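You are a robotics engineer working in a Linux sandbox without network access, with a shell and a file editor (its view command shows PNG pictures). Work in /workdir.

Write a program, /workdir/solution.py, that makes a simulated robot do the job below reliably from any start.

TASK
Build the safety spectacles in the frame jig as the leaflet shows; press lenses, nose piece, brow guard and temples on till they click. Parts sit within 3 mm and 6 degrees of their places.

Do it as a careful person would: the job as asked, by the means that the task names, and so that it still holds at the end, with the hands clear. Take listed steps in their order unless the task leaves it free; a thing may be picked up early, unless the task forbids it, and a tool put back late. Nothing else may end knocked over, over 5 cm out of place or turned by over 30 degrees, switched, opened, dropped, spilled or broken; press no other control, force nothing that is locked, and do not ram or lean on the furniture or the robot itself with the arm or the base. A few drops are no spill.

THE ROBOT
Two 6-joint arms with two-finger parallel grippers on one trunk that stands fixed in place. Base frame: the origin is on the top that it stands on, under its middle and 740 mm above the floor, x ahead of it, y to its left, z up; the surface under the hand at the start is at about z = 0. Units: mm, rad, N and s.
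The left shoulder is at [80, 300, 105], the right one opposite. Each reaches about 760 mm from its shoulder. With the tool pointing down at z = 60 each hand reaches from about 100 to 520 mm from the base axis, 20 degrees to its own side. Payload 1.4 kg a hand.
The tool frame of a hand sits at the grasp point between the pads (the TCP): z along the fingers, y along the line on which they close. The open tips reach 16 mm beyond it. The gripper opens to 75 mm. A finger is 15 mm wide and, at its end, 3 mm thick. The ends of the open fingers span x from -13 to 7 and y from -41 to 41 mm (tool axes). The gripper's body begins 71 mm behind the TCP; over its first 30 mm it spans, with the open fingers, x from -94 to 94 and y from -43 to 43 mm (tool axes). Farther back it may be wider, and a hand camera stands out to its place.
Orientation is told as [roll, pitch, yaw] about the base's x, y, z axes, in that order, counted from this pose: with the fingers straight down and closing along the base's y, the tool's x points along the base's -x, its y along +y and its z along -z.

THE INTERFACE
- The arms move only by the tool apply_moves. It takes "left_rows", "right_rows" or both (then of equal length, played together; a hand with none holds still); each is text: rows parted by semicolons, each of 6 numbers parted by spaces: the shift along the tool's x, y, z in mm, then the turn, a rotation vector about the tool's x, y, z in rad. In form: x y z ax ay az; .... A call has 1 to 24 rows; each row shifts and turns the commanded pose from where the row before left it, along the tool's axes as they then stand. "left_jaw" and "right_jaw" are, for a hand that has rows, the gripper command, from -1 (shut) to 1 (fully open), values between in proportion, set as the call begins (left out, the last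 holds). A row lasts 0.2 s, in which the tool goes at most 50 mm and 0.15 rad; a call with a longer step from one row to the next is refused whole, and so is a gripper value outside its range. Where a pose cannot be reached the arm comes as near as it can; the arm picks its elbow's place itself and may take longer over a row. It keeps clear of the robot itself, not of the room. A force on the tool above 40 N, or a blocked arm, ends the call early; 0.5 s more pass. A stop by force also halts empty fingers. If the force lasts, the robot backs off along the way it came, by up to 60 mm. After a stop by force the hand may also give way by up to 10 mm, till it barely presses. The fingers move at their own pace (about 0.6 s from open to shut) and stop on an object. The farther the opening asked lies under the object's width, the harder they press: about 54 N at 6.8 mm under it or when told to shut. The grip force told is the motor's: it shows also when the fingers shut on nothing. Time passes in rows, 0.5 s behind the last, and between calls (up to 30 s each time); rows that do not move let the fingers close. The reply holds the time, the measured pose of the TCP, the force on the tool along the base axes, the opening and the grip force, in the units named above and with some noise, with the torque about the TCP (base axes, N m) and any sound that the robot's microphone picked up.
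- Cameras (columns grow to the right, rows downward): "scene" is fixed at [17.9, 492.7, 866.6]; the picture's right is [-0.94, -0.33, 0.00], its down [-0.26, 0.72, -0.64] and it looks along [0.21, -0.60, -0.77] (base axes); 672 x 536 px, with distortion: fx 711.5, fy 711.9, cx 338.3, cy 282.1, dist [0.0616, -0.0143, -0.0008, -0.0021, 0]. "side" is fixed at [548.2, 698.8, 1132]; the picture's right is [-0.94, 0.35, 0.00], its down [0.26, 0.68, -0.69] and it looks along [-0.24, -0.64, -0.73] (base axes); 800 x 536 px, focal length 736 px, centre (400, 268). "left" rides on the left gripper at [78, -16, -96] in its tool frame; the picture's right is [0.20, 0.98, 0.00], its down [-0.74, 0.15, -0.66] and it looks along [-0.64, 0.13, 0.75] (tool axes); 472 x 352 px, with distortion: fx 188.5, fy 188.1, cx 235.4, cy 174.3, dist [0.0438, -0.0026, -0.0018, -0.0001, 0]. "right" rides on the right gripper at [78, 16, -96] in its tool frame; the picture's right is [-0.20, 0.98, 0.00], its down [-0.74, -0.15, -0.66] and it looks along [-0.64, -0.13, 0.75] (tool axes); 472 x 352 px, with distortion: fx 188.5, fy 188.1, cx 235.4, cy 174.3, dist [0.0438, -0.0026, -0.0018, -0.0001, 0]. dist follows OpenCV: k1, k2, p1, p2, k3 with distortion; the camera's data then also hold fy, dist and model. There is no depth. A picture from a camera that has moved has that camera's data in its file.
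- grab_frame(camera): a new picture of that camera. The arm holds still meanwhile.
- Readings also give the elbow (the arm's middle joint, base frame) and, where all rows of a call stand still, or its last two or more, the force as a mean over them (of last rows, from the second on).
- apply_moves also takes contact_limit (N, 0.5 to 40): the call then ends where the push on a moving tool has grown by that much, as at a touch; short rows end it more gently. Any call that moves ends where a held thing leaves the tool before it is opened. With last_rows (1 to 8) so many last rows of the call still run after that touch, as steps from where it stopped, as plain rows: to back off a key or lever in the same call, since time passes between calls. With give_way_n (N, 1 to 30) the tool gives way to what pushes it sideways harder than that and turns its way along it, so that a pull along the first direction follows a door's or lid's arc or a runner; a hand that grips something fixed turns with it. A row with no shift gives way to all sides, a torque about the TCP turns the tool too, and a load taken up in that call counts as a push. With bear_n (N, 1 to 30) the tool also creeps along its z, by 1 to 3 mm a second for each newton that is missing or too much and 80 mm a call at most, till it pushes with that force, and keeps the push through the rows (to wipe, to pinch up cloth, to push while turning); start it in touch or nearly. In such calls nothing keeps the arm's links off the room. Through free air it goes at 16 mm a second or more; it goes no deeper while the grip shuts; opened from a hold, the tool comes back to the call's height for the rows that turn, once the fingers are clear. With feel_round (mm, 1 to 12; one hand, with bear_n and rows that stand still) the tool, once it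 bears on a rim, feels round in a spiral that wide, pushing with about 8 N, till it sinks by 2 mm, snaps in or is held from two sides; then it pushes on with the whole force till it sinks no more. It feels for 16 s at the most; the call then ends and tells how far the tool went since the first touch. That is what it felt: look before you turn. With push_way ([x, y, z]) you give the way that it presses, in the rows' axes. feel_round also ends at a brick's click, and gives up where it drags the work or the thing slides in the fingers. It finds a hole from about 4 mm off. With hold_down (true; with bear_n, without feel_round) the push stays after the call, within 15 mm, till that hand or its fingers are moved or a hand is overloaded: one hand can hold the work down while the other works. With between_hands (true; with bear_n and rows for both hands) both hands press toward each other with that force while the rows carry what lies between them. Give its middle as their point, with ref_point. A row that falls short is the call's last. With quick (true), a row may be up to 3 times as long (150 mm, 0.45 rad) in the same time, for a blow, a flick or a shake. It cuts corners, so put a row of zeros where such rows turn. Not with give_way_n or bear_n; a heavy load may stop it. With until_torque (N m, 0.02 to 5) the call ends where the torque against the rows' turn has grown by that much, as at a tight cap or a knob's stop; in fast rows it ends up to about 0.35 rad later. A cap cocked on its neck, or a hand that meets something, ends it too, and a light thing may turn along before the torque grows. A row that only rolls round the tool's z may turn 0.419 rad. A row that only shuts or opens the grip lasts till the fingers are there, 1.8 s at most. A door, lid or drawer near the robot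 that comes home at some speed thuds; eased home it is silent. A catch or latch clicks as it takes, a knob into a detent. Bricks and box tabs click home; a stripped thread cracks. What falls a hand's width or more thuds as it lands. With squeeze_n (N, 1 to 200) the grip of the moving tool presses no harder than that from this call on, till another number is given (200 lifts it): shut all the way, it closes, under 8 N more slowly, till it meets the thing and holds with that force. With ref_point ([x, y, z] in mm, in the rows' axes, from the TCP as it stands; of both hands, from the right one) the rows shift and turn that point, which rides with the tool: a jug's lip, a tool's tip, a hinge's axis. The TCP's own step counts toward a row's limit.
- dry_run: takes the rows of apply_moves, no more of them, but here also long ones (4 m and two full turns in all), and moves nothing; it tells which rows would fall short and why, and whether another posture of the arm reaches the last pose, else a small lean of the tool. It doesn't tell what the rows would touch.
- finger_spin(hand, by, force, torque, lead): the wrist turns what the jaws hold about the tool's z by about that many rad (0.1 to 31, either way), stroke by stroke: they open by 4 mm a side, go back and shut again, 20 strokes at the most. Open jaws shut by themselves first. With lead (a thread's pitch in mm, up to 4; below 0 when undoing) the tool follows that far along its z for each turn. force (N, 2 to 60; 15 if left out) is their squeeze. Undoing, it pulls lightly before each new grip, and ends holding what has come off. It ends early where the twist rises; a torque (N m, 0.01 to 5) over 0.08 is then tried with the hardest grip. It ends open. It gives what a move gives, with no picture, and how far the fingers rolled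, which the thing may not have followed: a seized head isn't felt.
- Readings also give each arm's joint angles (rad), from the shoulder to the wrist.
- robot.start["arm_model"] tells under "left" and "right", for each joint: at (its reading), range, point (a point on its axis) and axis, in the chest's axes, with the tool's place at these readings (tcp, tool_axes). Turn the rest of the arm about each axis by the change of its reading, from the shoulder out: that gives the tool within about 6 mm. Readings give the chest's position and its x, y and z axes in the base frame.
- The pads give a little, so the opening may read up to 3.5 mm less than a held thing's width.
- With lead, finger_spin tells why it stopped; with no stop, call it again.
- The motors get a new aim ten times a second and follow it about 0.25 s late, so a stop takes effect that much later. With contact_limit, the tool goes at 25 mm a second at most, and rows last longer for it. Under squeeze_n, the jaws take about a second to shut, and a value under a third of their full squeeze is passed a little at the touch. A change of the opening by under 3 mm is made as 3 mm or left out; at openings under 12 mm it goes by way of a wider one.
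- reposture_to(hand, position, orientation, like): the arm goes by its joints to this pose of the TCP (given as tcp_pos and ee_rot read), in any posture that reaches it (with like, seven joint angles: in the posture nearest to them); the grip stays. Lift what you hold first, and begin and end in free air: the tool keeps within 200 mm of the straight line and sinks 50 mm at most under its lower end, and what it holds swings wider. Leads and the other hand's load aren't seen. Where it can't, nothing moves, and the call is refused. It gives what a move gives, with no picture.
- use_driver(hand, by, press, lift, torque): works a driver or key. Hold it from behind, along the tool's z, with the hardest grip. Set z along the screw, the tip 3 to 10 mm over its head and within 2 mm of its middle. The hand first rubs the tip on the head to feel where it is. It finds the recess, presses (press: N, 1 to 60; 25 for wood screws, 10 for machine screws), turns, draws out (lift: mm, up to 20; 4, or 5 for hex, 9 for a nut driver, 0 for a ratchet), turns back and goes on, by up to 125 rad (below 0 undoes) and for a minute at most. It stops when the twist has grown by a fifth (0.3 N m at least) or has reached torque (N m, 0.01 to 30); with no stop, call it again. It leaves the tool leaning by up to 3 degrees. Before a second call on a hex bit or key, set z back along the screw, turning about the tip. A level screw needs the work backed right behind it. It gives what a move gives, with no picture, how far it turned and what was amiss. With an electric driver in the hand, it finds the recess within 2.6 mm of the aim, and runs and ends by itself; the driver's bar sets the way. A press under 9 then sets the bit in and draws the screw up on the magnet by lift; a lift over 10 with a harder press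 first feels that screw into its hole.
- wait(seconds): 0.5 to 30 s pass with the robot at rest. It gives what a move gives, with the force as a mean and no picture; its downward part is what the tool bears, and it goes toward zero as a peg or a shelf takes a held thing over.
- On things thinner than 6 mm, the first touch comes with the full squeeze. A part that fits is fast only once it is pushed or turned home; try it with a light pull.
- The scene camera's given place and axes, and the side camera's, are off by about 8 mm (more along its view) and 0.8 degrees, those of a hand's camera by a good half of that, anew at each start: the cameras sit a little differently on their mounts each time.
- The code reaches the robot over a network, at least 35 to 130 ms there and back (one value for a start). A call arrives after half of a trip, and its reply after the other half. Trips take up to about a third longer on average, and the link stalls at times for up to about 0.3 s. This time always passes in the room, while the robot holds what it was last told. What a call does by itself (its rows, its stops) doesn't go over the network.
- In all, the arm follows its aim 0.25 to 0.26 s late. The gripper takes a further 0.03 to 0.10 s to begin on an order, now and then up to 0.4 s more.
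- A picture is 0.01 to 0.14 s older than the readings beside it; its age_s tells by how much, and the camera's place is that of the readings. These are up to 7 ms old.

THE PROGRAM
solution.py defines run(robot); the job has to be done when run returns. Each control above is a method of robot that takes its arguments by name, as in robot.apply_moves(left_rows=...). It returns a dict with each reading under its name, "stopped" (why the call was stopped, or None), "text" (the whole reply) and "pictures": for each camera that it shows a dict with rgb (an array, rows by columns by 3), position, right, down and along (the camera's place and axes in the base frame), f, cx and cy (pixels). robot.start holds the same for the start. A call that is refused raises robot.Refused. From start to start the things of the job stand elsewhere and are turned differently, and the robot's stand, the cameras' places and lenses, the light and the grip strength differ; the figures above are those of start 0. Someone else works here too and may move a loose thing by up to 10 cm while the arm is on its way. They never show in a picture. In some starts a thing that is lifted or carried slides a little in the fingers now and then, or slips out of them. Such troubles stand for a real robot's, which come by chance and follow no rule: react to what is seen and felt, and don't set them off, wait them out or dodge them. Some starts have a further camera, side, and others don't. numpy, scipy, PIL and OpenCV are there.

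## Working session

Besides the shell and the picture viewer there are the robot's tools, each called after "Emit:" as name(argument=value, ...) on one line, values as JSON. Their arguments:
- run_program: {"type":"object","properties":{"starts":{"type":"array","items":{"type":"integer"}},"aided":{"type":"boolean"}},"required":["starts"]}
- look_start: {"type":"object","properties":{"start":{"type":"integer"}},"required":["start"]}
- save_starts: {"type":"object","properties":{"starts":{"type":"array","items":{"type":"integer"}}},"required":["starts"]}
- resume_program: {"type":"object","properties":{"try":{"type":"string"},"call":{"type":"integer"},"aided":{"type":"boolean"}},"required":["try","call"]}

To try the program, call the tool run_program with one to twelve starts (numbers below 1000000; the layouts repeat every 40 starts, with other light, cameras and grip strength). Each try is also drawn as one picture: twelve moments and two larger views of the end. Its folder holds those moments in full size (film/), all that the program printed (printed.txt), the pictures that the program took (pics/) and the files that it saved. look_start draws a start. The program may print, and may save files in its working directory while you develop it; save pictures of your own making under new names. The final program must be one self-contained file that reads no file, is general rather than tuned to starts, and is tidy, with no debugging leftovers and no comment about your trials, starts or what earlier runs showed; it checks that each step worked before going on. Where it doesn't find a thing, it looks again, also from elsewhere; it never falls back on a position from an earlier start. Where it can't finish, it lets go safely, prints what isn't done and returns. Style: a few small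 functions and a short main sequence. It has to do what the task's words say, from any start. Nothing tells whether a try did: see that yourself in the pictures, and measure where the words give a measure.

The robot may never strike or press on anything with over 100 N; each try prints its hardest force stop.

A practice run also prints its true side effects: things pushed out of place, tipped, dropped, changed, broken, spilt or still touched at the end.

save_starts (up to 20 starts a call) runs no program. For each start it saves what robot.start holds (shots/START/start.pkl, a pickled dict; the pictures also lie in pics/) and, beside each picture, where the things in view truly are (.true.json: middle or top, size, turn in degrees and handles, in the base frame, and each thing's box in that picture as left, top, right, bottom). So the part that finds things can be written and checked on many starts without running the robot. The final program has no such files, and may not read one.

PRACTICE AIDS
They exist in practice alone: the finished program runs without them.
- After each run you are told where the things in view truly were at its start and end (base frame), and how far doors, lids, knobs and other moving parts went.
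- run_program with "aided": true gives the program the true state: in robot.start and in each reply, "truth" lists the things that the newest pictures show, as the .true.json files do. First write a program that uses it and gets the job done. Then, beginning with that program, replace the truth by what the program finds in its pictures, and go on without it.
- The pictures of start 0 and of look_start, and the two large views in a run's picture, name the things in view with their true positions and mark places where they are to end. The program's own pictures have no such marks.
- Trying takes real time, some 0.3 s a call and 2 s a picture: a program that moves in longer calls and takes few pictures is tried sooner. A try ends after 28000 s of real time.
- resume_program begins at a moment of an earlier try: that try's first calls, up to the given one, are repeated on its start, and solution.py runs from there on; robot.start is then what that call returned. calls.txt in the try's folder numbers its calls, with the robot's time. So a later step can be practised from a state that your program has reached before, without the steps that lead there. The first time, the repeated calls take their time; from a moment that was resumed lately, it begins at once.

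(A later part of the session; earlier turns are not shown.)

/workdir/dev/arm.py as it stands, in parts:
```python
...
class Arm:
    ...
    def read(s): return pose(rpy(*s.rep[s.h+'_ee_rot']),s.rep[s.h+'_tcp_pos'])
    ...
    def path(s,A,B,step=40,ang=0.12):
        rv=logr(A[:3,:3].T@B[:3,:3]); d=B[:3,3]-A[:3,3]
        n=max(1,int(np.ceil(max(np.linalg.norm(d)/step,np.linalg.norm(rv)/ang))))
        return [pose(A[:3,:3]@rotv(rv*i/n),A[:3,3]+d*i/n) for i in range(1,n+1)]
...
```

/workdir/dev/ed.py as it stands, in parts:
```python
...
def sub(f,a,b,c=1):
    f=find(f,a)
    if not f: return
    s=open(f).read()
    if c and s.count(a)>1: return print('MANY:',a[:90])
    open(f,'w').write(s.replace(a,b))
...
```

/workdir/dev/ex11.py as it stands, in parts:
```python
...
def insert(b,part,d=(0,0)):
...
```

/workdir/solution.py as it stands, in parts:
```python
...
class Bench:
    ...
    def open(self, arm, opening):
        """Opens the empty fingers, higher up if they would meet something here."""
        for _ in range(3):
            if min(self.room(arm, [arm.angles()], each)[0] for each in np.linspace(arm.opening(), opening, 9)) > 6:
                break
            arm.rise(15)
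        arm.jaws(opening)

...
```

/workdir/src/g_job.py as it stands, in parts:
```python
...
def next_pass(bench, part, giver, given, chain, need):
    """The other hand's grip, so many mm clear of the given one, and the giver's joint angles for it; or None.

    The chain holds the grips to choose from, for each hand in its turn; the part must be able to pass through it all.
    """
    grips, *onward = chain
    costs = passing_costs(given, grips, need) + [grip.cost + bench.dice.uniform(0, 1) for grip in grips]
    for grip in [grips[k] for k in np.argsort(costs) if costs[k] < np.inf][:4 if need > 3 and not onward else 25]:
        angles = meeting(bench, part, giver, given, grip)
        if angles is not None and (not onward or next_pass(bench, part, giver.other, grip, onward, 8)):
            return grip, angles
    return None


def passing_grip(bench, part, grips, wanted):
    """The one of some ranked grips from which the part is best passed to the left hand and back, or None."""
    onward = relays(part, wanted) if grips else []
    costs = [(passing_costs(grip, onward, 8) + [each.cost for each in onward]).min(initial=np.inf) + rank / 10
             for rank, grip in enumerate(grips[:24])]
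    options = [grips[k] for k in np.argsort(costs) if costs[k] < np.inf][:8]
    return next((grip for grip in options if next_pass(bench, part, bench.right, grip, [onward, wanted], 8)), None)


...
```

```bash
cd /workdir; cat src/f_look.py; cat dev/build.py; cat dev/harness.py; cat dev/on.py
```

```text
# ---------------------------------------------------------------- looking

def hidden(bench, view, *without):
    """What the robot and the fitted parts cover in a view, but for some parts or an arm's fingers."""
    things = [(part.shape.solids, part.place) for part in bench.parts if part.fitted and part not in without]
    things += [(BASES + MAST * int(view.camera[2, 3] > 600), np.eye(4))]
    balls = []
    for arm in (bench.right, bench.left):
        things.append((finger_solids(arm.opening()) * (arm not in without) + palm_solids(arm.opening()), arm.tool()))
        things += [(arm.load.shape.solids, arm.tool() @ arm.held)] if arm.load and arm.load not in without else []
        (centres,), radii = arm.body(arm.angles(), 0)
        balls += zip(carry(inv(view.camera), centres[:21]), radii)
    mask = view.mask(things)
    for centre, radius in balls:
        if centre[2] > 3 * radius:
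            size = FINE * view.focal[0] * radius / centre[2]
            cv2.circle(mask, view.spots(centre[None])[0].astype(int), int(size), 1, -1)
    return mask


def viewpoints(bench, arm, point, distance, toward=(0, 0, -1), spread=0.35):
    """Clear joint angles from which the hand's camera sees a point over the fingers, in about the direction toward."""
    ray = np.array([-0.3, -0.06 * np.sign(arm.eye[1, 3]), 0.95])
    back = inv(pose(Rotation.align_vectors([ray], [(0, 0, 1)])[0].as_matrix(), arm.eye[:3, 3] + distance * ray))
    along = pose(Rotation.align_vectors([toward], [(0, 0.01, 1)])[0].as_matrix(), point)
    leans = sorted(bench.dice.normal(0, spread, (300, 2)), key=norm)
    angles, room = arm.solve([along @ twist(turn(z=bench.dice.uniform(0, 360)), np.r_[0, 0, 0, lean, 0]) @ back
                              for lean in leans])
    angles = angles[room > 0.08][:80]
    return angles[bench.room(arm, angles, arm.opening()) > 15] if len(angles) else angles


def look_at(bench, arm, point, distance, toward=(0, 0, -1), spread=0.35, unlike=()):
    """A view of a point from about so far, if possible from elsewhere than the views in unlike."""
    for wider in (1, 1.15, 1.3, 1.6):
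        options = viewpoints(bench, arm, point, distance * wider, toward, spread * wider ** 2)
        if len(options):
            costs = norm(options - arm.angles(), axis=1) + np.arange(len(options)) / 8
            for view in unlike:
                costs -= np.minimum(norm((arm.chain(options)[0] @ arm.eye - view.camera)[:, :3, 3], axis=1), 100) / 6
            bench.travel(arm, options[np.argmin(costs)])
            return arm.look()
    raise NoWay("no clear place to look from")


def find_eye(arm):
    """Learns where the camera truly sits from its picture of the open fingers."""
    view, opening = arm.look(), arm.opening()
    view.camera = arm.eye
    palm = view.mask([(palm_solids(opening), np.eye(4))])
    fit = fit_near(Shape(finger_solids(opening), GREY), view, palm, np.eye(4), doubt(6, 0.3), 5)
    print("eye", arm.side, fmt(fit.place), round(fit.quality, 2), fit.values[-1])  #D
    arm.eye = inv(fit.place) @ arm.eye if fit.quality > 0.7 else arm.eye
    return fit.quality > 0.7


def anchored(bench, view, mm):
    """The view, with its camera, which may be so many mm off, set right by the frame if that shows well."""
    bench.note_frame(flat(bench.frame))
    fit = fit_near(FRAME, view, hidden(bench, view), bench.frame, doubt(mm, 0.8), mm)
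    print("  anchor", bench.robot.n, fmt(fit.place, bench.frame), round(fit.quality, 2), fit.counts)  #D
    if fit.quality > 0.55 and fit.counts[0] > 120:
        view.camera = bench.frame @ inv(fit.place) @ view.camera
    return view


def fixed_views(bench):
    for camera in sorted(set(bench.robot.start["pictures"]) - {"left", "right"}):
        picture = bench.robot.grab_frame(camera=camera)["pictures"][camera]
        view = View(picture, camera_pose(picture))
        yield view if bench.frame is None else anchored(bench, view, 15)


def overviews(bench, near=None):
    """Views of the bench: of a point from the right hand, from the fixed cameras, then of one place after another."""
    views = []
    for _ in range(0 if near is None else 3):
        with suppress(NoWay):
            views.append(look_at(bench, bench.right, near, 210, unlike=views))
            yield views[-1]
    if bench.frame is not None:
        bench.park(bench.right)
    yield from fixed_views(bench)
    for reach, bearing in product((260, 400, 170), (25, -15, 55, 5, -45, 40)):
        point = np.r_[bench.right.pivots[0, :2], 0] + carry(turn(z=bearing), (reach, 0, 0))
        with suppress(NoWay):
            yield look_at(bench, bench.right, point, 250)


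def spot_frame(bench, view):
    fits = spot(view, hidden(bench, view), FRAME, UPRIGHT, lambda point: 100 < point[0] < 480 and abs(point[1]) < 500)
    return fits[0].place if fits and fits[0].quality > 0.6 and fits[0].misfit < 0.12 else None


def find_frame(bench):
    for view in overviews(bench):
        place = spot_frame(bench, view)
        if place is not None:
            bench.frame = flat(place)
            return
    raise Trouble("the frame is not to be seen")


def calibrate(bench, arm, count, distance):
    """Learns the errors of an arm's joint readings from views of the frame; the right arm also fixes its place."""
    seen, used, first = arm.seen, [arm.angles()] + [readings for readings, _ in arm.seen], flat(bench.frame)
    scales = np.r_[[0.04] * 6, 2, 2, 2, [20, 20, 0.05] if arm is bench.right else [0.1, 0.1, 0.001]]

    def adopt(values):
        arm.bias, bench.frame = values[:6], twist(first, np.r_[values[9:11], 0, 0, 0, values[11]])
        arm.move_base(shift(*(arm.home - arm.tool(arm.zero + arm.bias) - arm.base)[:3, 3] + values[6:9]))

    def misses(shares):
        adopt(shares * scales)
        cameras = arm.chain([readings + arm.bias for readings, _ in seen])[0] @ arm.eye
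        steps = gap(cameras @ np.array([local for _, local in seen]) @ shift(z=25), bench.frame @ shift(z=25))
        return np.r_[(steps * [1, 1, 1, 150, 100, 150]).ravel(), shares]

    for attempt in range(count + 8):
        options = viewpoints(bench, arm, carry(bench.frame, (0, 0, 25)), distance + 10 * attempt % 70, spread=0.45)
        if len(options):
            novelty = norm((options[:, None] - used) * [3, 2, 2, 2, 2, 1], axis=2).min(1)
            used.append(options[np.argmax(novelty) if seen else 0])
            bench.travel(arm, used[-1])
            view = arm.look()
            guess = bench.frame if len(seen) > 1 else spot_frame(bench, view)
            fit = fit_near(FRAME, view, hidden(bench, view), bench.frame if guess is None else guess, doubt(15, 5), 6)
            print("cal", fmt(fit.place, bench.frame), round(fit.quality, 2), fit.counts, fit.values[-1].round(2))  #D
            if fit.quality > 0.7 and fit.counts[0] > 150:
                seen.append((arm.angles() - arm.bias, inv(view.camera) @ fit.place))
                result = least_squares(misses, np.zeros(12), loss="soft_l1").x
                adopt(result * scales)
        if len(seen) >= count:
            print("bias", arm.side, arm.bias * 1e3, arm.base[:3, 3], fmt(bench.frame), np.std(misses(result)[:-12].reshape(-1, 6), 0))  #D
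            return
    raise Trouble("the frame is not to be seen from the hand")


def known_things(bench, part, view):
    """What in a view is known not to be a part that is looked for."""
    things = [(other.shape.solids, shift(*step) @ other.place) for other in bench.parts
              if other.place is not None and other is not part for step in around(4)[:7 if other.shape is TEMPLE else 1]]
    alike = part.shape is TEMPLE or part.shape.paint is BLACK and not part.handled
    return hidden(bench, view, part) | view.mask(things + [(FRAME.solids, bench.frame)] * alike)


def lately_at(part, point):
    return part.last_at is not None and norm((point - part.last_at)[:2]) < 130


def on_bench(bench, part, point):
    """Whether a point is where a part may be."""
    x, y, _ = carry(inv(bench.frame), point)
    on_jig = abs(x) < 95 and abs(y) < 45
    return (-340 < x < 335 and -330 < y < 210 or lately_at(part, point)) and not (on_jig and part.stands())


def spot_part(bench, part, view, kind):
    """Fits of a kind of part to what in a view may be the part."""
    return spot(view, known_things(bench, part, view), kind.shape, kind.ways_to_lie(), partial(on_bench, bench, part))


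def sighting(bench, part, view, shunned):
    """Roughly where a view shows a part, away from shunned points, or None. Where it fell, a poor likeness will do."""
    for fit in spot_part(bench, part, view, part):
        middle = carry(fit.place, part.shape.middle)
        if ((fit.quality > 0.45 and fit.misfit < 0.13 or part.handled and lately_at(part, middle) and fit.quality > 0.3)
                and all(norm((middle - point)[:2]) > 25 for point in shunned)):
            print("found", bench.robot.n, part.name, middle, round(fit.quality, 2), round(fit.misfit, 3))  #D
            return fit.place
    return None


def search(bench, parts, shunned=()):
    """Finds roughly where parts are."""
    for view in overviews(bench, parts[0].last_at):
        for part in parts:
            taken = [twin.middle() for twin in bench.twins(part) if twin.place is not None and twin.stands()]
            if part.place is None:
                bench.note(part, sighting(bench, part, view, [*shunned, *taken]))
        if all(part.place is not None for part in parts):
            return
    raise Trouble("not to be seen: " + ", ".join(part.name for part in parts if part.place is None))


def refit(bench, view, part, place, doubts):
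    fit = fit_near(part.shape, view, hidden(bench, view, part), place, doubts, 2.5)
    print("  refit", bench.robot.n, part.name, fit.values[:6] * DEG, round(fit.quality, 2), fit.counts, fit.values[-1].round(2))  #D
    snap(bench, [view], part, fit.place)  #D
    return fit


def same_patch(patch, view, cover, shape):
    """The patch in another view that shows the same thing, in a list that is empty if there is none."""
    eye = patch.view.camera[:3, 3]
    line = eye + np.outer(np.linspace(0, 70, 30) - eye[2], patch.ray / patch.ray[2]) - view.camera[:3, 3]
    options = [(norm(np.cross(line, other.ray), axis=1).min() / shape.size + abs(np.log(other.span / patch.span)) / 10, other)
               for other in patches(view, cover, shape, lambda point: True)]
    return [other for miss, other in sorted(options, key=lambda option: option[0])[:1] if miss < 0.3]


def look_over(bench, part, place, spread=0.35, unlike=()):
    """A close view of a part at a place, from above. A thin part is seen from its side too, a long one across."""
    middle = carry(place, part.shape.middle)
    side = place[:3, 0] * np.sign(place[1, 0] + place[0, 0] / 3) * (not part.crown and abs(place[2, 0]) < 0.5)
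    if part.shape is TEMPLE and unlike and abs(place[2, 2]) < 0.7:
        side = np.cross(place[:3, 2], UP)
        side *= np.sign(side @ (middle - unlike[-1].camera[:3, 3]))
    view = look_at(bench, bench.right, middle, max(150, 1.45 * part.shape.size), -UP - 0.7 * side, spread, unlike)
    return anchored(bench, view, 4) if part.handled and norm(middle - bench.frame[:3, 3]) < 140 else view


def fit_loose(bench, part, fits):
    """The fit of a part to the patch of the first of some fits and to a view from elsewhere. It may lean on things."""
    shape, first = part.shape, fits[0].patch
    view = look_over(bench, part, fits[0].place, 0.45, [first.view])
    cover = known_things(bench, part, view)

    def fitted(guess, doubts, only=None):
        middle, back = shift(*carry(guess, shape.middle)), shift(*-carry(guess, shape.middle)) @ guess
        sights = sights_of(shape, first.view, first.hidden, lambda values: twist(middle, values) @ back)
        sights += sights_of(shape, view, cover, lambda values: twist(twist(middle, values), values[6:]) @ back)
        sights = [sight for sight in sights if only in (None, sight.shape.paint)]
        return Fit(sights, np.r_[doubts, doubt(1, 0.5)], (6, 4, 3, 2, 2))

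    pair = [first] + same_patch(first, view, cover, shape)
    guesses = [lay(shape, rest, pair, bench.dice)[0][1] for rest in part.ways_to_lie()]
    leaning = [fitted(guess, doubt(8, 20)) for guess in guesses + [fit.place for fit in fits[:2]] + [part.place]]
    leaning = sorted(leaning, key=lambda fit: -fit.score * (carry(fit.place, shape.points)[:, 2].min() > -4))
    lying = [fitted(part.settled(fit.place), doubt([8, 8, 2], [1, 1, 15])) for fit in leaning[:2] + fits[:1]]
    fit = max(lying + leaning[:1], key=lambda fit: fit.score * (1.15 if fit in lying else 1))
    if [sight.shape.paint for sight in fit.sights] == [BLACK, WHITE] * 2:  # a lens: its side blurs its outline
        label = fitted(fit.place, doubt(8, 0.3), WHITE)
        print("   label", label.values[:3], label.qualities)  #D
        fit.place = label.place if label.qualities.min() > 0.7 else fit.place
    print("  loose", bench.robot.n, part.name, len(pair), carry(fit.place, part.shape.middle), fit.place[2, :3], fit.qualities, [round(f.score) for f in lying], [round(f.score) for f in leaning])  #D
    snap(bench, [first.view, view], part, fit.place)  #D
    return fit


def close_look(bench, part, kind, view):
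    """The fit of a kind of part to a view of where the part should be, or None."""
    def way(fit):
        return norm(carry(fit.place, kind.shape.middle) - part.middle())

    if part.lost and part.shape is TEMPLE:  # on its tongue it is seen nearly end on, and dark on the dark frame
        seat = bench.frame @ part.seat
        fit = refit(bench, view, part, seat, doubt([1.5, 1.5, 2], 3))
        if fit.qualities.min() > 0.6 and apart(fit.place, seat)[0] < 5:
            return fit
    reach = 130 if not part.stands() else 90 if part.shape is TEMPLE else 35
    fits = [fit for fit in spot_part(bench, part, view, kind) if way(fit) < reach]
    print("locate", bench.robot.n, kind.name, " ".join(f"{f.quality:.2f}/{f.misfit:.3f}/{f.counts[0]}" for f in fits))  #D
    if part.stands():
        fit = max((refit(bench, view, kind, kind.settled(guess), doubt([5, 5, 1.5], [1, 1, 5]))
                   for guess in [fit.place for fit in fits[:1]] + [part.place]), key=lambda fit: fit.score)
    elif fits:
        fit = fit_loose(bench, kind, fits)
    else:
        return None
    return fit if fit.share > 0.55 else None


def socket_down(bench, part):
    """The nose piece's pose with its two like faces told apart: the lower one has the dark socket."""
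    normal = part.place[:3, 2] * np.sign(part.place[:3, 2] @ (bench.right.pivots[0] + 900 * UP - part.middle()))
    views = []
    for _ in range(4):
        views.append(look_at(bench, bench.right, part.middle(), 140, -UP - normal, 0.25, views))
        place = refit(bench, views[-1], part, part.place, doubt(2, 2)).place
        camera = carry(inv(place), views[-1].camera[:3, 3]) - 6 * UP
        if abs(camera[2]) > 0.4 * norm(camera):
            face = carry(place, list(product((-4.2, 0, 4.2), (-1.5, 0, 1.5), [12 * (camera[2] > 0)])))
            rim, middle, other_rim = views[-1].colours(views[-1].project(face).reshape(3, 3, 2))[..., 1].mean(1)
            print("  socket", bench.robot.n, camera / norm(camera), rim, middle, other_rim)  #D
            flipped = (middle < 0.75 * min(rim, other_rim)) == (camera[2] > 0)
            return part.place @ shift(z=12) @ turn(y=180) if flipped else part.place
    return part.place


def locate(bench, part):
    """Finds from close by just how a part lies; where it is not, searches again."""
    shunned, views, seat = [], [], bench.frame @ part.seat
    part.lost = part.last_at is not None and norm((part.last_at - seat[:3, 3])[:2]) < 45
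    if part.lost and part.place is None:
        part.place = seat
    for _ in range(12):
        if part.place is None:
            search(bench, [part], shunned)
        try:
            views.append(look_over(bench, part, part.place, unlike=views))
        except NoWay:
            shunned, views, part.place = shunned + [part.middle()], [], None
            continue
        kinds = [part] + [twin for twin in bench.twins(part)
                          if twin.shape is not part.shape and not (twin.handled or part.handled)]
        fits = {kind: close_look(bench, part, kind, views[-1]) for kind in kinds}
        kind = max(kinds, key=lambda kind: fits[kind].score if fits[kind] else 0)
        if kind is not part:
            part.place, views = kind.place, []
        if fits[kind]:
            bench.note(kind, fits[kind].place)
            if kind is part:
                return
        elif len(views) > 2 and part.stands():
            part.handled, views = True, []
        elif len(views) > 1 and not part.stands():
            shunned, views, part.place = shunned + [part.middle()], [], None
    raise Trouble(f"the {part.name} is not to be seen from close by")


FIRM, IN_HAND, SLID = doubt(0.6, 0.5), doubt([2, 0.7, 2], [0.7, 2, 0.7]), doubt([6, 0.7, 6], [0.7, 15, 0.7])


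def slid(held, step):
    """The pose in the tool of a part that has slid about the fingertips."""
    return twist(TIPS, step) @ inv(TIPS) @ held


def sight_frame(bench, view):
    """Notes how the frame, with the parts that are fast on it, lies as the right hand has it before it."""
    guess, fast = flat(bench.frame), [part for part in bench.parts if part.fitted and part.crown]
    sights = [Sight(FRAME, view, hidden(bench, view) | view.mask([(JIG_STOPS, guess)]), partial(twist, guess))]

    def where(k, values):
        return twist(guess, values) @ shift(*values[6 + 2 * k:8 + 2 * k]) @ fast[k].seat

    for k, part in enumerate(fast):
        cover = hidden(bench, view, *bench.parts[:max(bench.parts.index(part) + 1, 2)])
        sights.append(Sight(part.shape.faces[0][-1], view, cover, partial(where, k)))
    doubts = np.r_[doubt([3, 3, 1.5], [0.5, 0.5, 1]), [0.5] * 2 * len(fast)]
    fit = Fit(sights, doubts, (7, 5, 3, 2, 2))
    fit = fit if fit.share > 0.75 else max(fit, best_fit(sights, doubts, around(3)[1:]), key=lambda fit: fit.score)
    print("  frame", bench.robot.n, fmt(fit.place), round(fit.share, 2), fit.qualities, fit.counts, fit.values[6:6 + 2 * len(fast)])  #D
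    if max(fit.share, fit.quality - 0.2) < 0.45:
        snap(bench, [view], None, bench.frame, "lost")  #D
        raise Trouble("the frame is not in its place")
    bench.note_frame(fit.place)


def seen_home(bench, part):
    """Whether a look from one place or another, over the frame's middle, shows a part in its seat."""
    views, outward = [], bench.frame[:3, 0] * np.sign(part.seat[0, 3])
    for _ in range(4):
        views.append(look_at(bench, bench.right, part.middle(), 160, 0.8 * outward - UP, unlike=views))
        sight_frame(bench, views[-1])
        fit = refit(bench, views[-1], part, part.place, doubt([1, 1, 2], 1.5))
        if (fit.qualities > (0.5, 0.6)).any() and fit.counts.sum() > 40 and apart(fit.place, part.place)[0] < 4:
            return True
    return False


def sight_load(bench, view, touching=False):
    """Notes how the part sits in the right hand. Its touch on the peg or rim tells the depth that a picture doesn't."""
    part, held, tool = bench.right.load, bench.right.held, bench.right.tool()
    sights = sights_of(part.shape, view, hidden(bench, view, part), lambda values: tool @ slid(held, values))

    def felt(values):
        feet = carry(inv(bench.frame @ part.seat) @ sights[0].where(values), part.feet)
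        return (feet[:, 2].min() - part.entry) / 0.3 * touching

    fit = Fit(sights, FIRM * ([4, 1, 4, 1, 1, 1] if touching else 1), (2, 2, 2), felt=felt)
    for doubts, tilts, gain in ((IN_HAND, [0], 1.2), (SLID, (-0.25, 0, 0.25), 1.8)):
        if fit.qualities[0 if part.shape is TEMPLE else -1] < 0.7:
            starts = [(x, 0, z, 0, tilt, 0) for x, z, tilt in product((-4, 0, 4), (-2, 2), tilts)]
            moved = best_fit(sights, doubts, starts, felt=felt)
            print("   moved?", moved.values[:6] * DEG, moved.qualities, moved.counts, round(moved.score / (fit.score + 1), 2))  #D
            fit = moved if moved.score > gain * fit.score and moved.share > np.clip(fit.share + 0.15, 0.4, 0.55) else fit
    bench.right.held = slid(held, fit.values)
    print("  load", bench.robot.n, "touch" * bool(touching), fit.values[:6] * DEG, fit.qualities, fit.counts, fit.values[6:], "off", fmt(fit.place, bench.frame @ part.seat))  #D
    snap(bench, [view], part, fit.place, "touch" * bool(touching))  #D


def feel_eye(bench):
    """Learns how far the right fingertips are from their camera by touching the frame's brow with them."""
    arm, brow = bench.right, shift(47, 20, FRAME_TOP) @ turn(z=90) @ DOWN
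    arm.jaws(0)
    bench.travel(arm, arm.hover(bench.frame @ brow @ inv(TIPS), TIPS, 20))
    arm.nudge(arm.hover(bench.frame @ brow @ inv(TIPS), TIPS, 12))
    sight_frame(bench, arm.look())
    arm.line_up(TIPS, bench.frame @ brow, 1)
    found = arm.feel(TIPS, FRAME_TOP + 3, FRAME_TOP - 9)
    sight_frame(bench, arm.look())
    local = inv(bench.frame) @ arm.tool()
    arm.rise(40)
    bench.open(arm, 75)
    if not found:
        raise Trouble("the frame is not to be felt")
    ray = (TIPS - arm.eye)[:3, 3]
    arm.eye = shift(*ray * ((local @ lowest_tip(local))[2, 3] - FRAME_TOP) / (local[2, :3] @ ray)) @ arm.eye
    print("felt eye", fmt(local @ TIPS)[:3], local[2, :3])  #D


def sight_hands(bench, part, giver, mm, degrees):
    """Learns from both hands' cameras how a part sits in the giver's hand and how the hands stand to each other."""
    right, left, held = bench.right, bench.left, giver.held
    views, tools = {arm: arm.look() for arm in (right, left)}, {arm: arm.tool() for arm in (right, left)}
    tips = tools[left] @ TIPS

    def error(values):
        return twist(tips, values[6:]) @ inv(tips)

    def seen(owner, looker, local):
        """Where the camera of one hand, taken to be where it is read, sees what rides with either hand."""
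        def where(values):
            moves = {right: np.eye(4), left: error(values)}
            return inv(moves[looker]) @ moves[owner] @ tools[owner] @ local(values)
        return where

    sights = [sight for arm, view in views.items() for sight in
              sights_of(part.shape, view, hidden(bench, view, part), seen(giver, arm, partial(slid, held)))]
    sights += [Sight(Shape(finger_solids(arm.opening()), GREY, 2.5), views[other], hidden(bench, views[other], arm),
                     seen(arm, other, lambda values: np.eye(4))) for arm, other in ((right, left), (left, right))]
    fit = best_fit(sights, np.r_[IN_HAND, doubt(mm, degrees)], [np.r_[0, 0, 0, 0, 0, 0, step] for step in around(mm)])
    print("  hands", bench.robot.n, "slid", fit.values[:6] * DEG, "left", fit.values[6:12] * DEG, fit.qualities, fit.counts)  #D
    if fit.qualities[:-2].max() < 0.5 or mm > 3 and fit.qualities[-2:].max() < 0.5:
        raise Trouble(f"the {part.name} is not as expected in the hand")
    giver.held = slid(held, fit.values)
    left.move_base(error(fit.values))
    views[left].camera = error(fit.values) @ views[left].camera  #D
    snap(bench, views.values(), part, giver.tool() @ giver.held, "hands")  #D
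import sys,glob,re
src=''.join(open(f).read() for f in sorted(glob.glob('src/*.py')))
if sys.argv[1:]==['final']:
    src='\n'.join(l for l in src.split('\n') if not l.endswith('#D'))
else:
    src+='\n'+open('dev/harness.py').read()+''.join(open(f'dev/{a}.py').read() for a in sys.argv[1:])
open('solution.py','w').write(src)
import pickle, time, traceback
np.set_printoptions(precision=2,suppress=True,linewidth=170)
LOG=[]; DEG=np.array([1,1,1,57.3,57.3,57.3])
class Rec:
    def __init__(s,robot): s._r=robot; s.start=robot.start; s.Refused=robot.Refused; s.truth={}; s.n=0; s.see(robot.start)
    def see(s,rep):
        for t in rep.get('truth') or []: s.truth[t['name']+(str(round(t['centre'][0]/30)) if t['name'] in('click temple',) else '')]=t
    def __getattr__(s,k):
        def call(**kw):
            rep=getattr(s._r,k)(**kw); s.see(rep); s.n+=1; s.last=rep
            LOG.append(dict(kind=k,n=s.n,kw=kw,rep=rep)); return rep
        return call
def note(tag,**kw): LOG.append(dict(kind='note',tag=tag,**kw))
def fmt(T,ref=np.eye(4)): return gap(inv(ref)@T,np.eye(4))*[1,1,1,57.3,57.3,57.3]
def snap(b,views,part,place,tag=''):
    note('snap',views=[dict(camera=v.camera,rgb=v.rgb.clip(0,255).astype(np.uint8),f=v.focal[0],fy=v.focal[1],cx=v.centre[0],cy=v.centre[1],dist=v.lens) for v in views],n=b.robot.n,part=part and part.name,place=place,frame=b.frame,
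         hands=[(a.opening(),a.tool()) for a in (b.right,b.left)],label=tag)
def state(b,part,tag,rider=None):
    R=b.right; rider=R.held if rider is None else rider; print('    ',tag,b.robot.n,fmt(R.tool()@rider,b.frame@part.seat)[:3 if rider is not R.held else 6],'F',R.reply['right_wrist_force'],'w',R.opening())
_run=globals().get('run')
def run(robot):
    r=Rec(robot); LOG.append(dict(kind='start',rep=robot.start)); t=time.process_time()
    try: globals().get('main',_run)(r)
    except Exception: print(traceback.format_exc()[-1500:])
    finally: pickle.dump(LOG,open('log.pkl','wb')); print('cpu %.0f s, %d pics'%(time.process_time()-t,sum(e['kind']=='grab_frame' for e in LOG)),r.n,'calls, fitted',sum(x.startswith('FITTED') for x in DBG)); open('dbg.txt','w').write(''.join(DBG))
ARMKEYS='pivots axes home bias base lags eye aim clicks held'.split()
def checkpoint(b,part):
    print('==',part.name,'call',b.robot.n,'t',b.right.reply['time_s'])
    note('state',n=b.robot.n,part=part.name,state=pickle.dumps(dict(arms=[{k:getattr(a,k) for k in ARMKEYS}|dict(load=a.load and a.load.name,grip=a.grip and tuple(a.grip),zero=a.zero) for a in(b.right,b.left)],frame=b.frame,
        parts=[(p.place,p.fitted,p.handled) for p in b.parts],stands={p.name:s for p,s in b.stands.items()},pics={c:{k:v for k,v in p.items() if k!='rgb'} for c,p in b.robot.start['pictures'].items()})))
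def restore(robot,blob):
    S=pickle.loads(blob); robot.start=dict(robot.start,pictures=S['pics']); b=Bench(robot); P={p.name:p for p in b.parts}
    for a,s in zip((b.right,b.left),S['arms']): a.__dict__.update(s); a.load=P.get(a.load); a.grip=a.grip and Grip(*a.grip)
    for p,s in zip(b.parts,S['parts']): p.place,p.fitted,p.handled=s
    b.frame=S['frame']; b.stands={P[k]:v for k,v in S['stands'].items()}; b.unseen=[]; return b
import builtins, io
DBG=[]; MAXT=9
def print(*a,**k):
    o=io.StringIO(); builtins.print(*a,file=o); t=o.getvalue(); DBG.append(t)
    if t.startswith(('Troub','Traceb','cpu','Not done','Done')) or FAKE: builtins.print(t,end='')
    if t.startswith('TROUBLE') and sum(x.startswith('TROUBLE') for x in DBG)>=MAXT: raise RuntimeError('too many troubles')
FAKE=False
LIMIT=1300
# go on with the next part after a failure
TRIES=5
def main(robot):
    b=Bench(robot); bad=[]
    for step in (learn_hands, learn_right_arm, survey, learn_left_arm): insist(b,step)
    for p in b.parts:
        checkpoint(b,p); b.right.clicks=0
        try: insist(b,mount,p)
        except Trouble: bad.append(p.name); clear_hands(b)
        if robot.n>LIMIT or len(bad)>2: break
    clear_hands(b); print('Not done' if bad else 'Done',bad)
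```

```bash
cd /workdir; cat > /tmp/e.py <<'EOF'
import sys; sys.path.insert(0,'dev')
from ed import *
sub('src/g_job.py', '''    for grip in [grips[k] for k in np.argsort(costs) if costs[k] < np.inf][:4 if need > 3 and not onward else 25]:
''','''    options = [grips[k] for k in np.argsort(costs) if costs[k] < np.inf]
    for grip in (4 * options)[:25] if need < 8 else options[:25 if onward else 4]:
''')
EOF
cat dev/ed.py; python /tmp/e.py; ls runs | awk -F_ '$1>=24' | tr '\n' ' '; df -h /workdir | tail -1; du -sh runs
```

```text
import glob
def find(f,a):
    fs=[f] if '/' in f else ['/workdir/src/'+f+'.py']+sorted(glob.glob('/workdir/src/*.py'))
    for f in fs:
        if a in open(f).read(): return f
    print('NOT FOUND:',a[:90])
def sub(f,a,b,c=1):
    f=find(f,a)
    if not f: return
    s=open(f).read()
    if c and s.count(a)>1: return print('MANY:',a[:90])
    open(f,'w').write(s.replace(a,b))
def between(f,a,b,new):
    """replace from marker a up to (not including) marker b; b=None -> to the end"""
    f=find(f,a)
    if not f: return
    s=open(f).read(); i=s.index(a); j=len(s) if b is None else s.find(b,i+1)
    if j<0: return print('NO END:',b[:90])
    open(f,'w').write(s[:i]+new+s[j:])
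024_start2 024_start3 025_start0 025_start1 025_start17 025_start35 025_start5 025_start8 026_start0 026_start1 026_start11 026_start34 026_start35 026_start8 027_start30 027_start36 027_start39 027_start9 028_start13 028_start21 028_start32 028_start6 029_start22 029_start26 029_start3 029_start36 029_start39 029_start9 030_start39 031_start39 032_start10 032_start18 032_start26 032_start36 032_start39 032_start4 /dev/vda        252G   11G   71G  14% /
8.6G	runs
```

```bash
cd /workdir; python dev/build.py on; python -c "import ast;ast.parse(open('solution.py').read())"; cp -r src /tmp/src_run33
```

```text
(no output)
```

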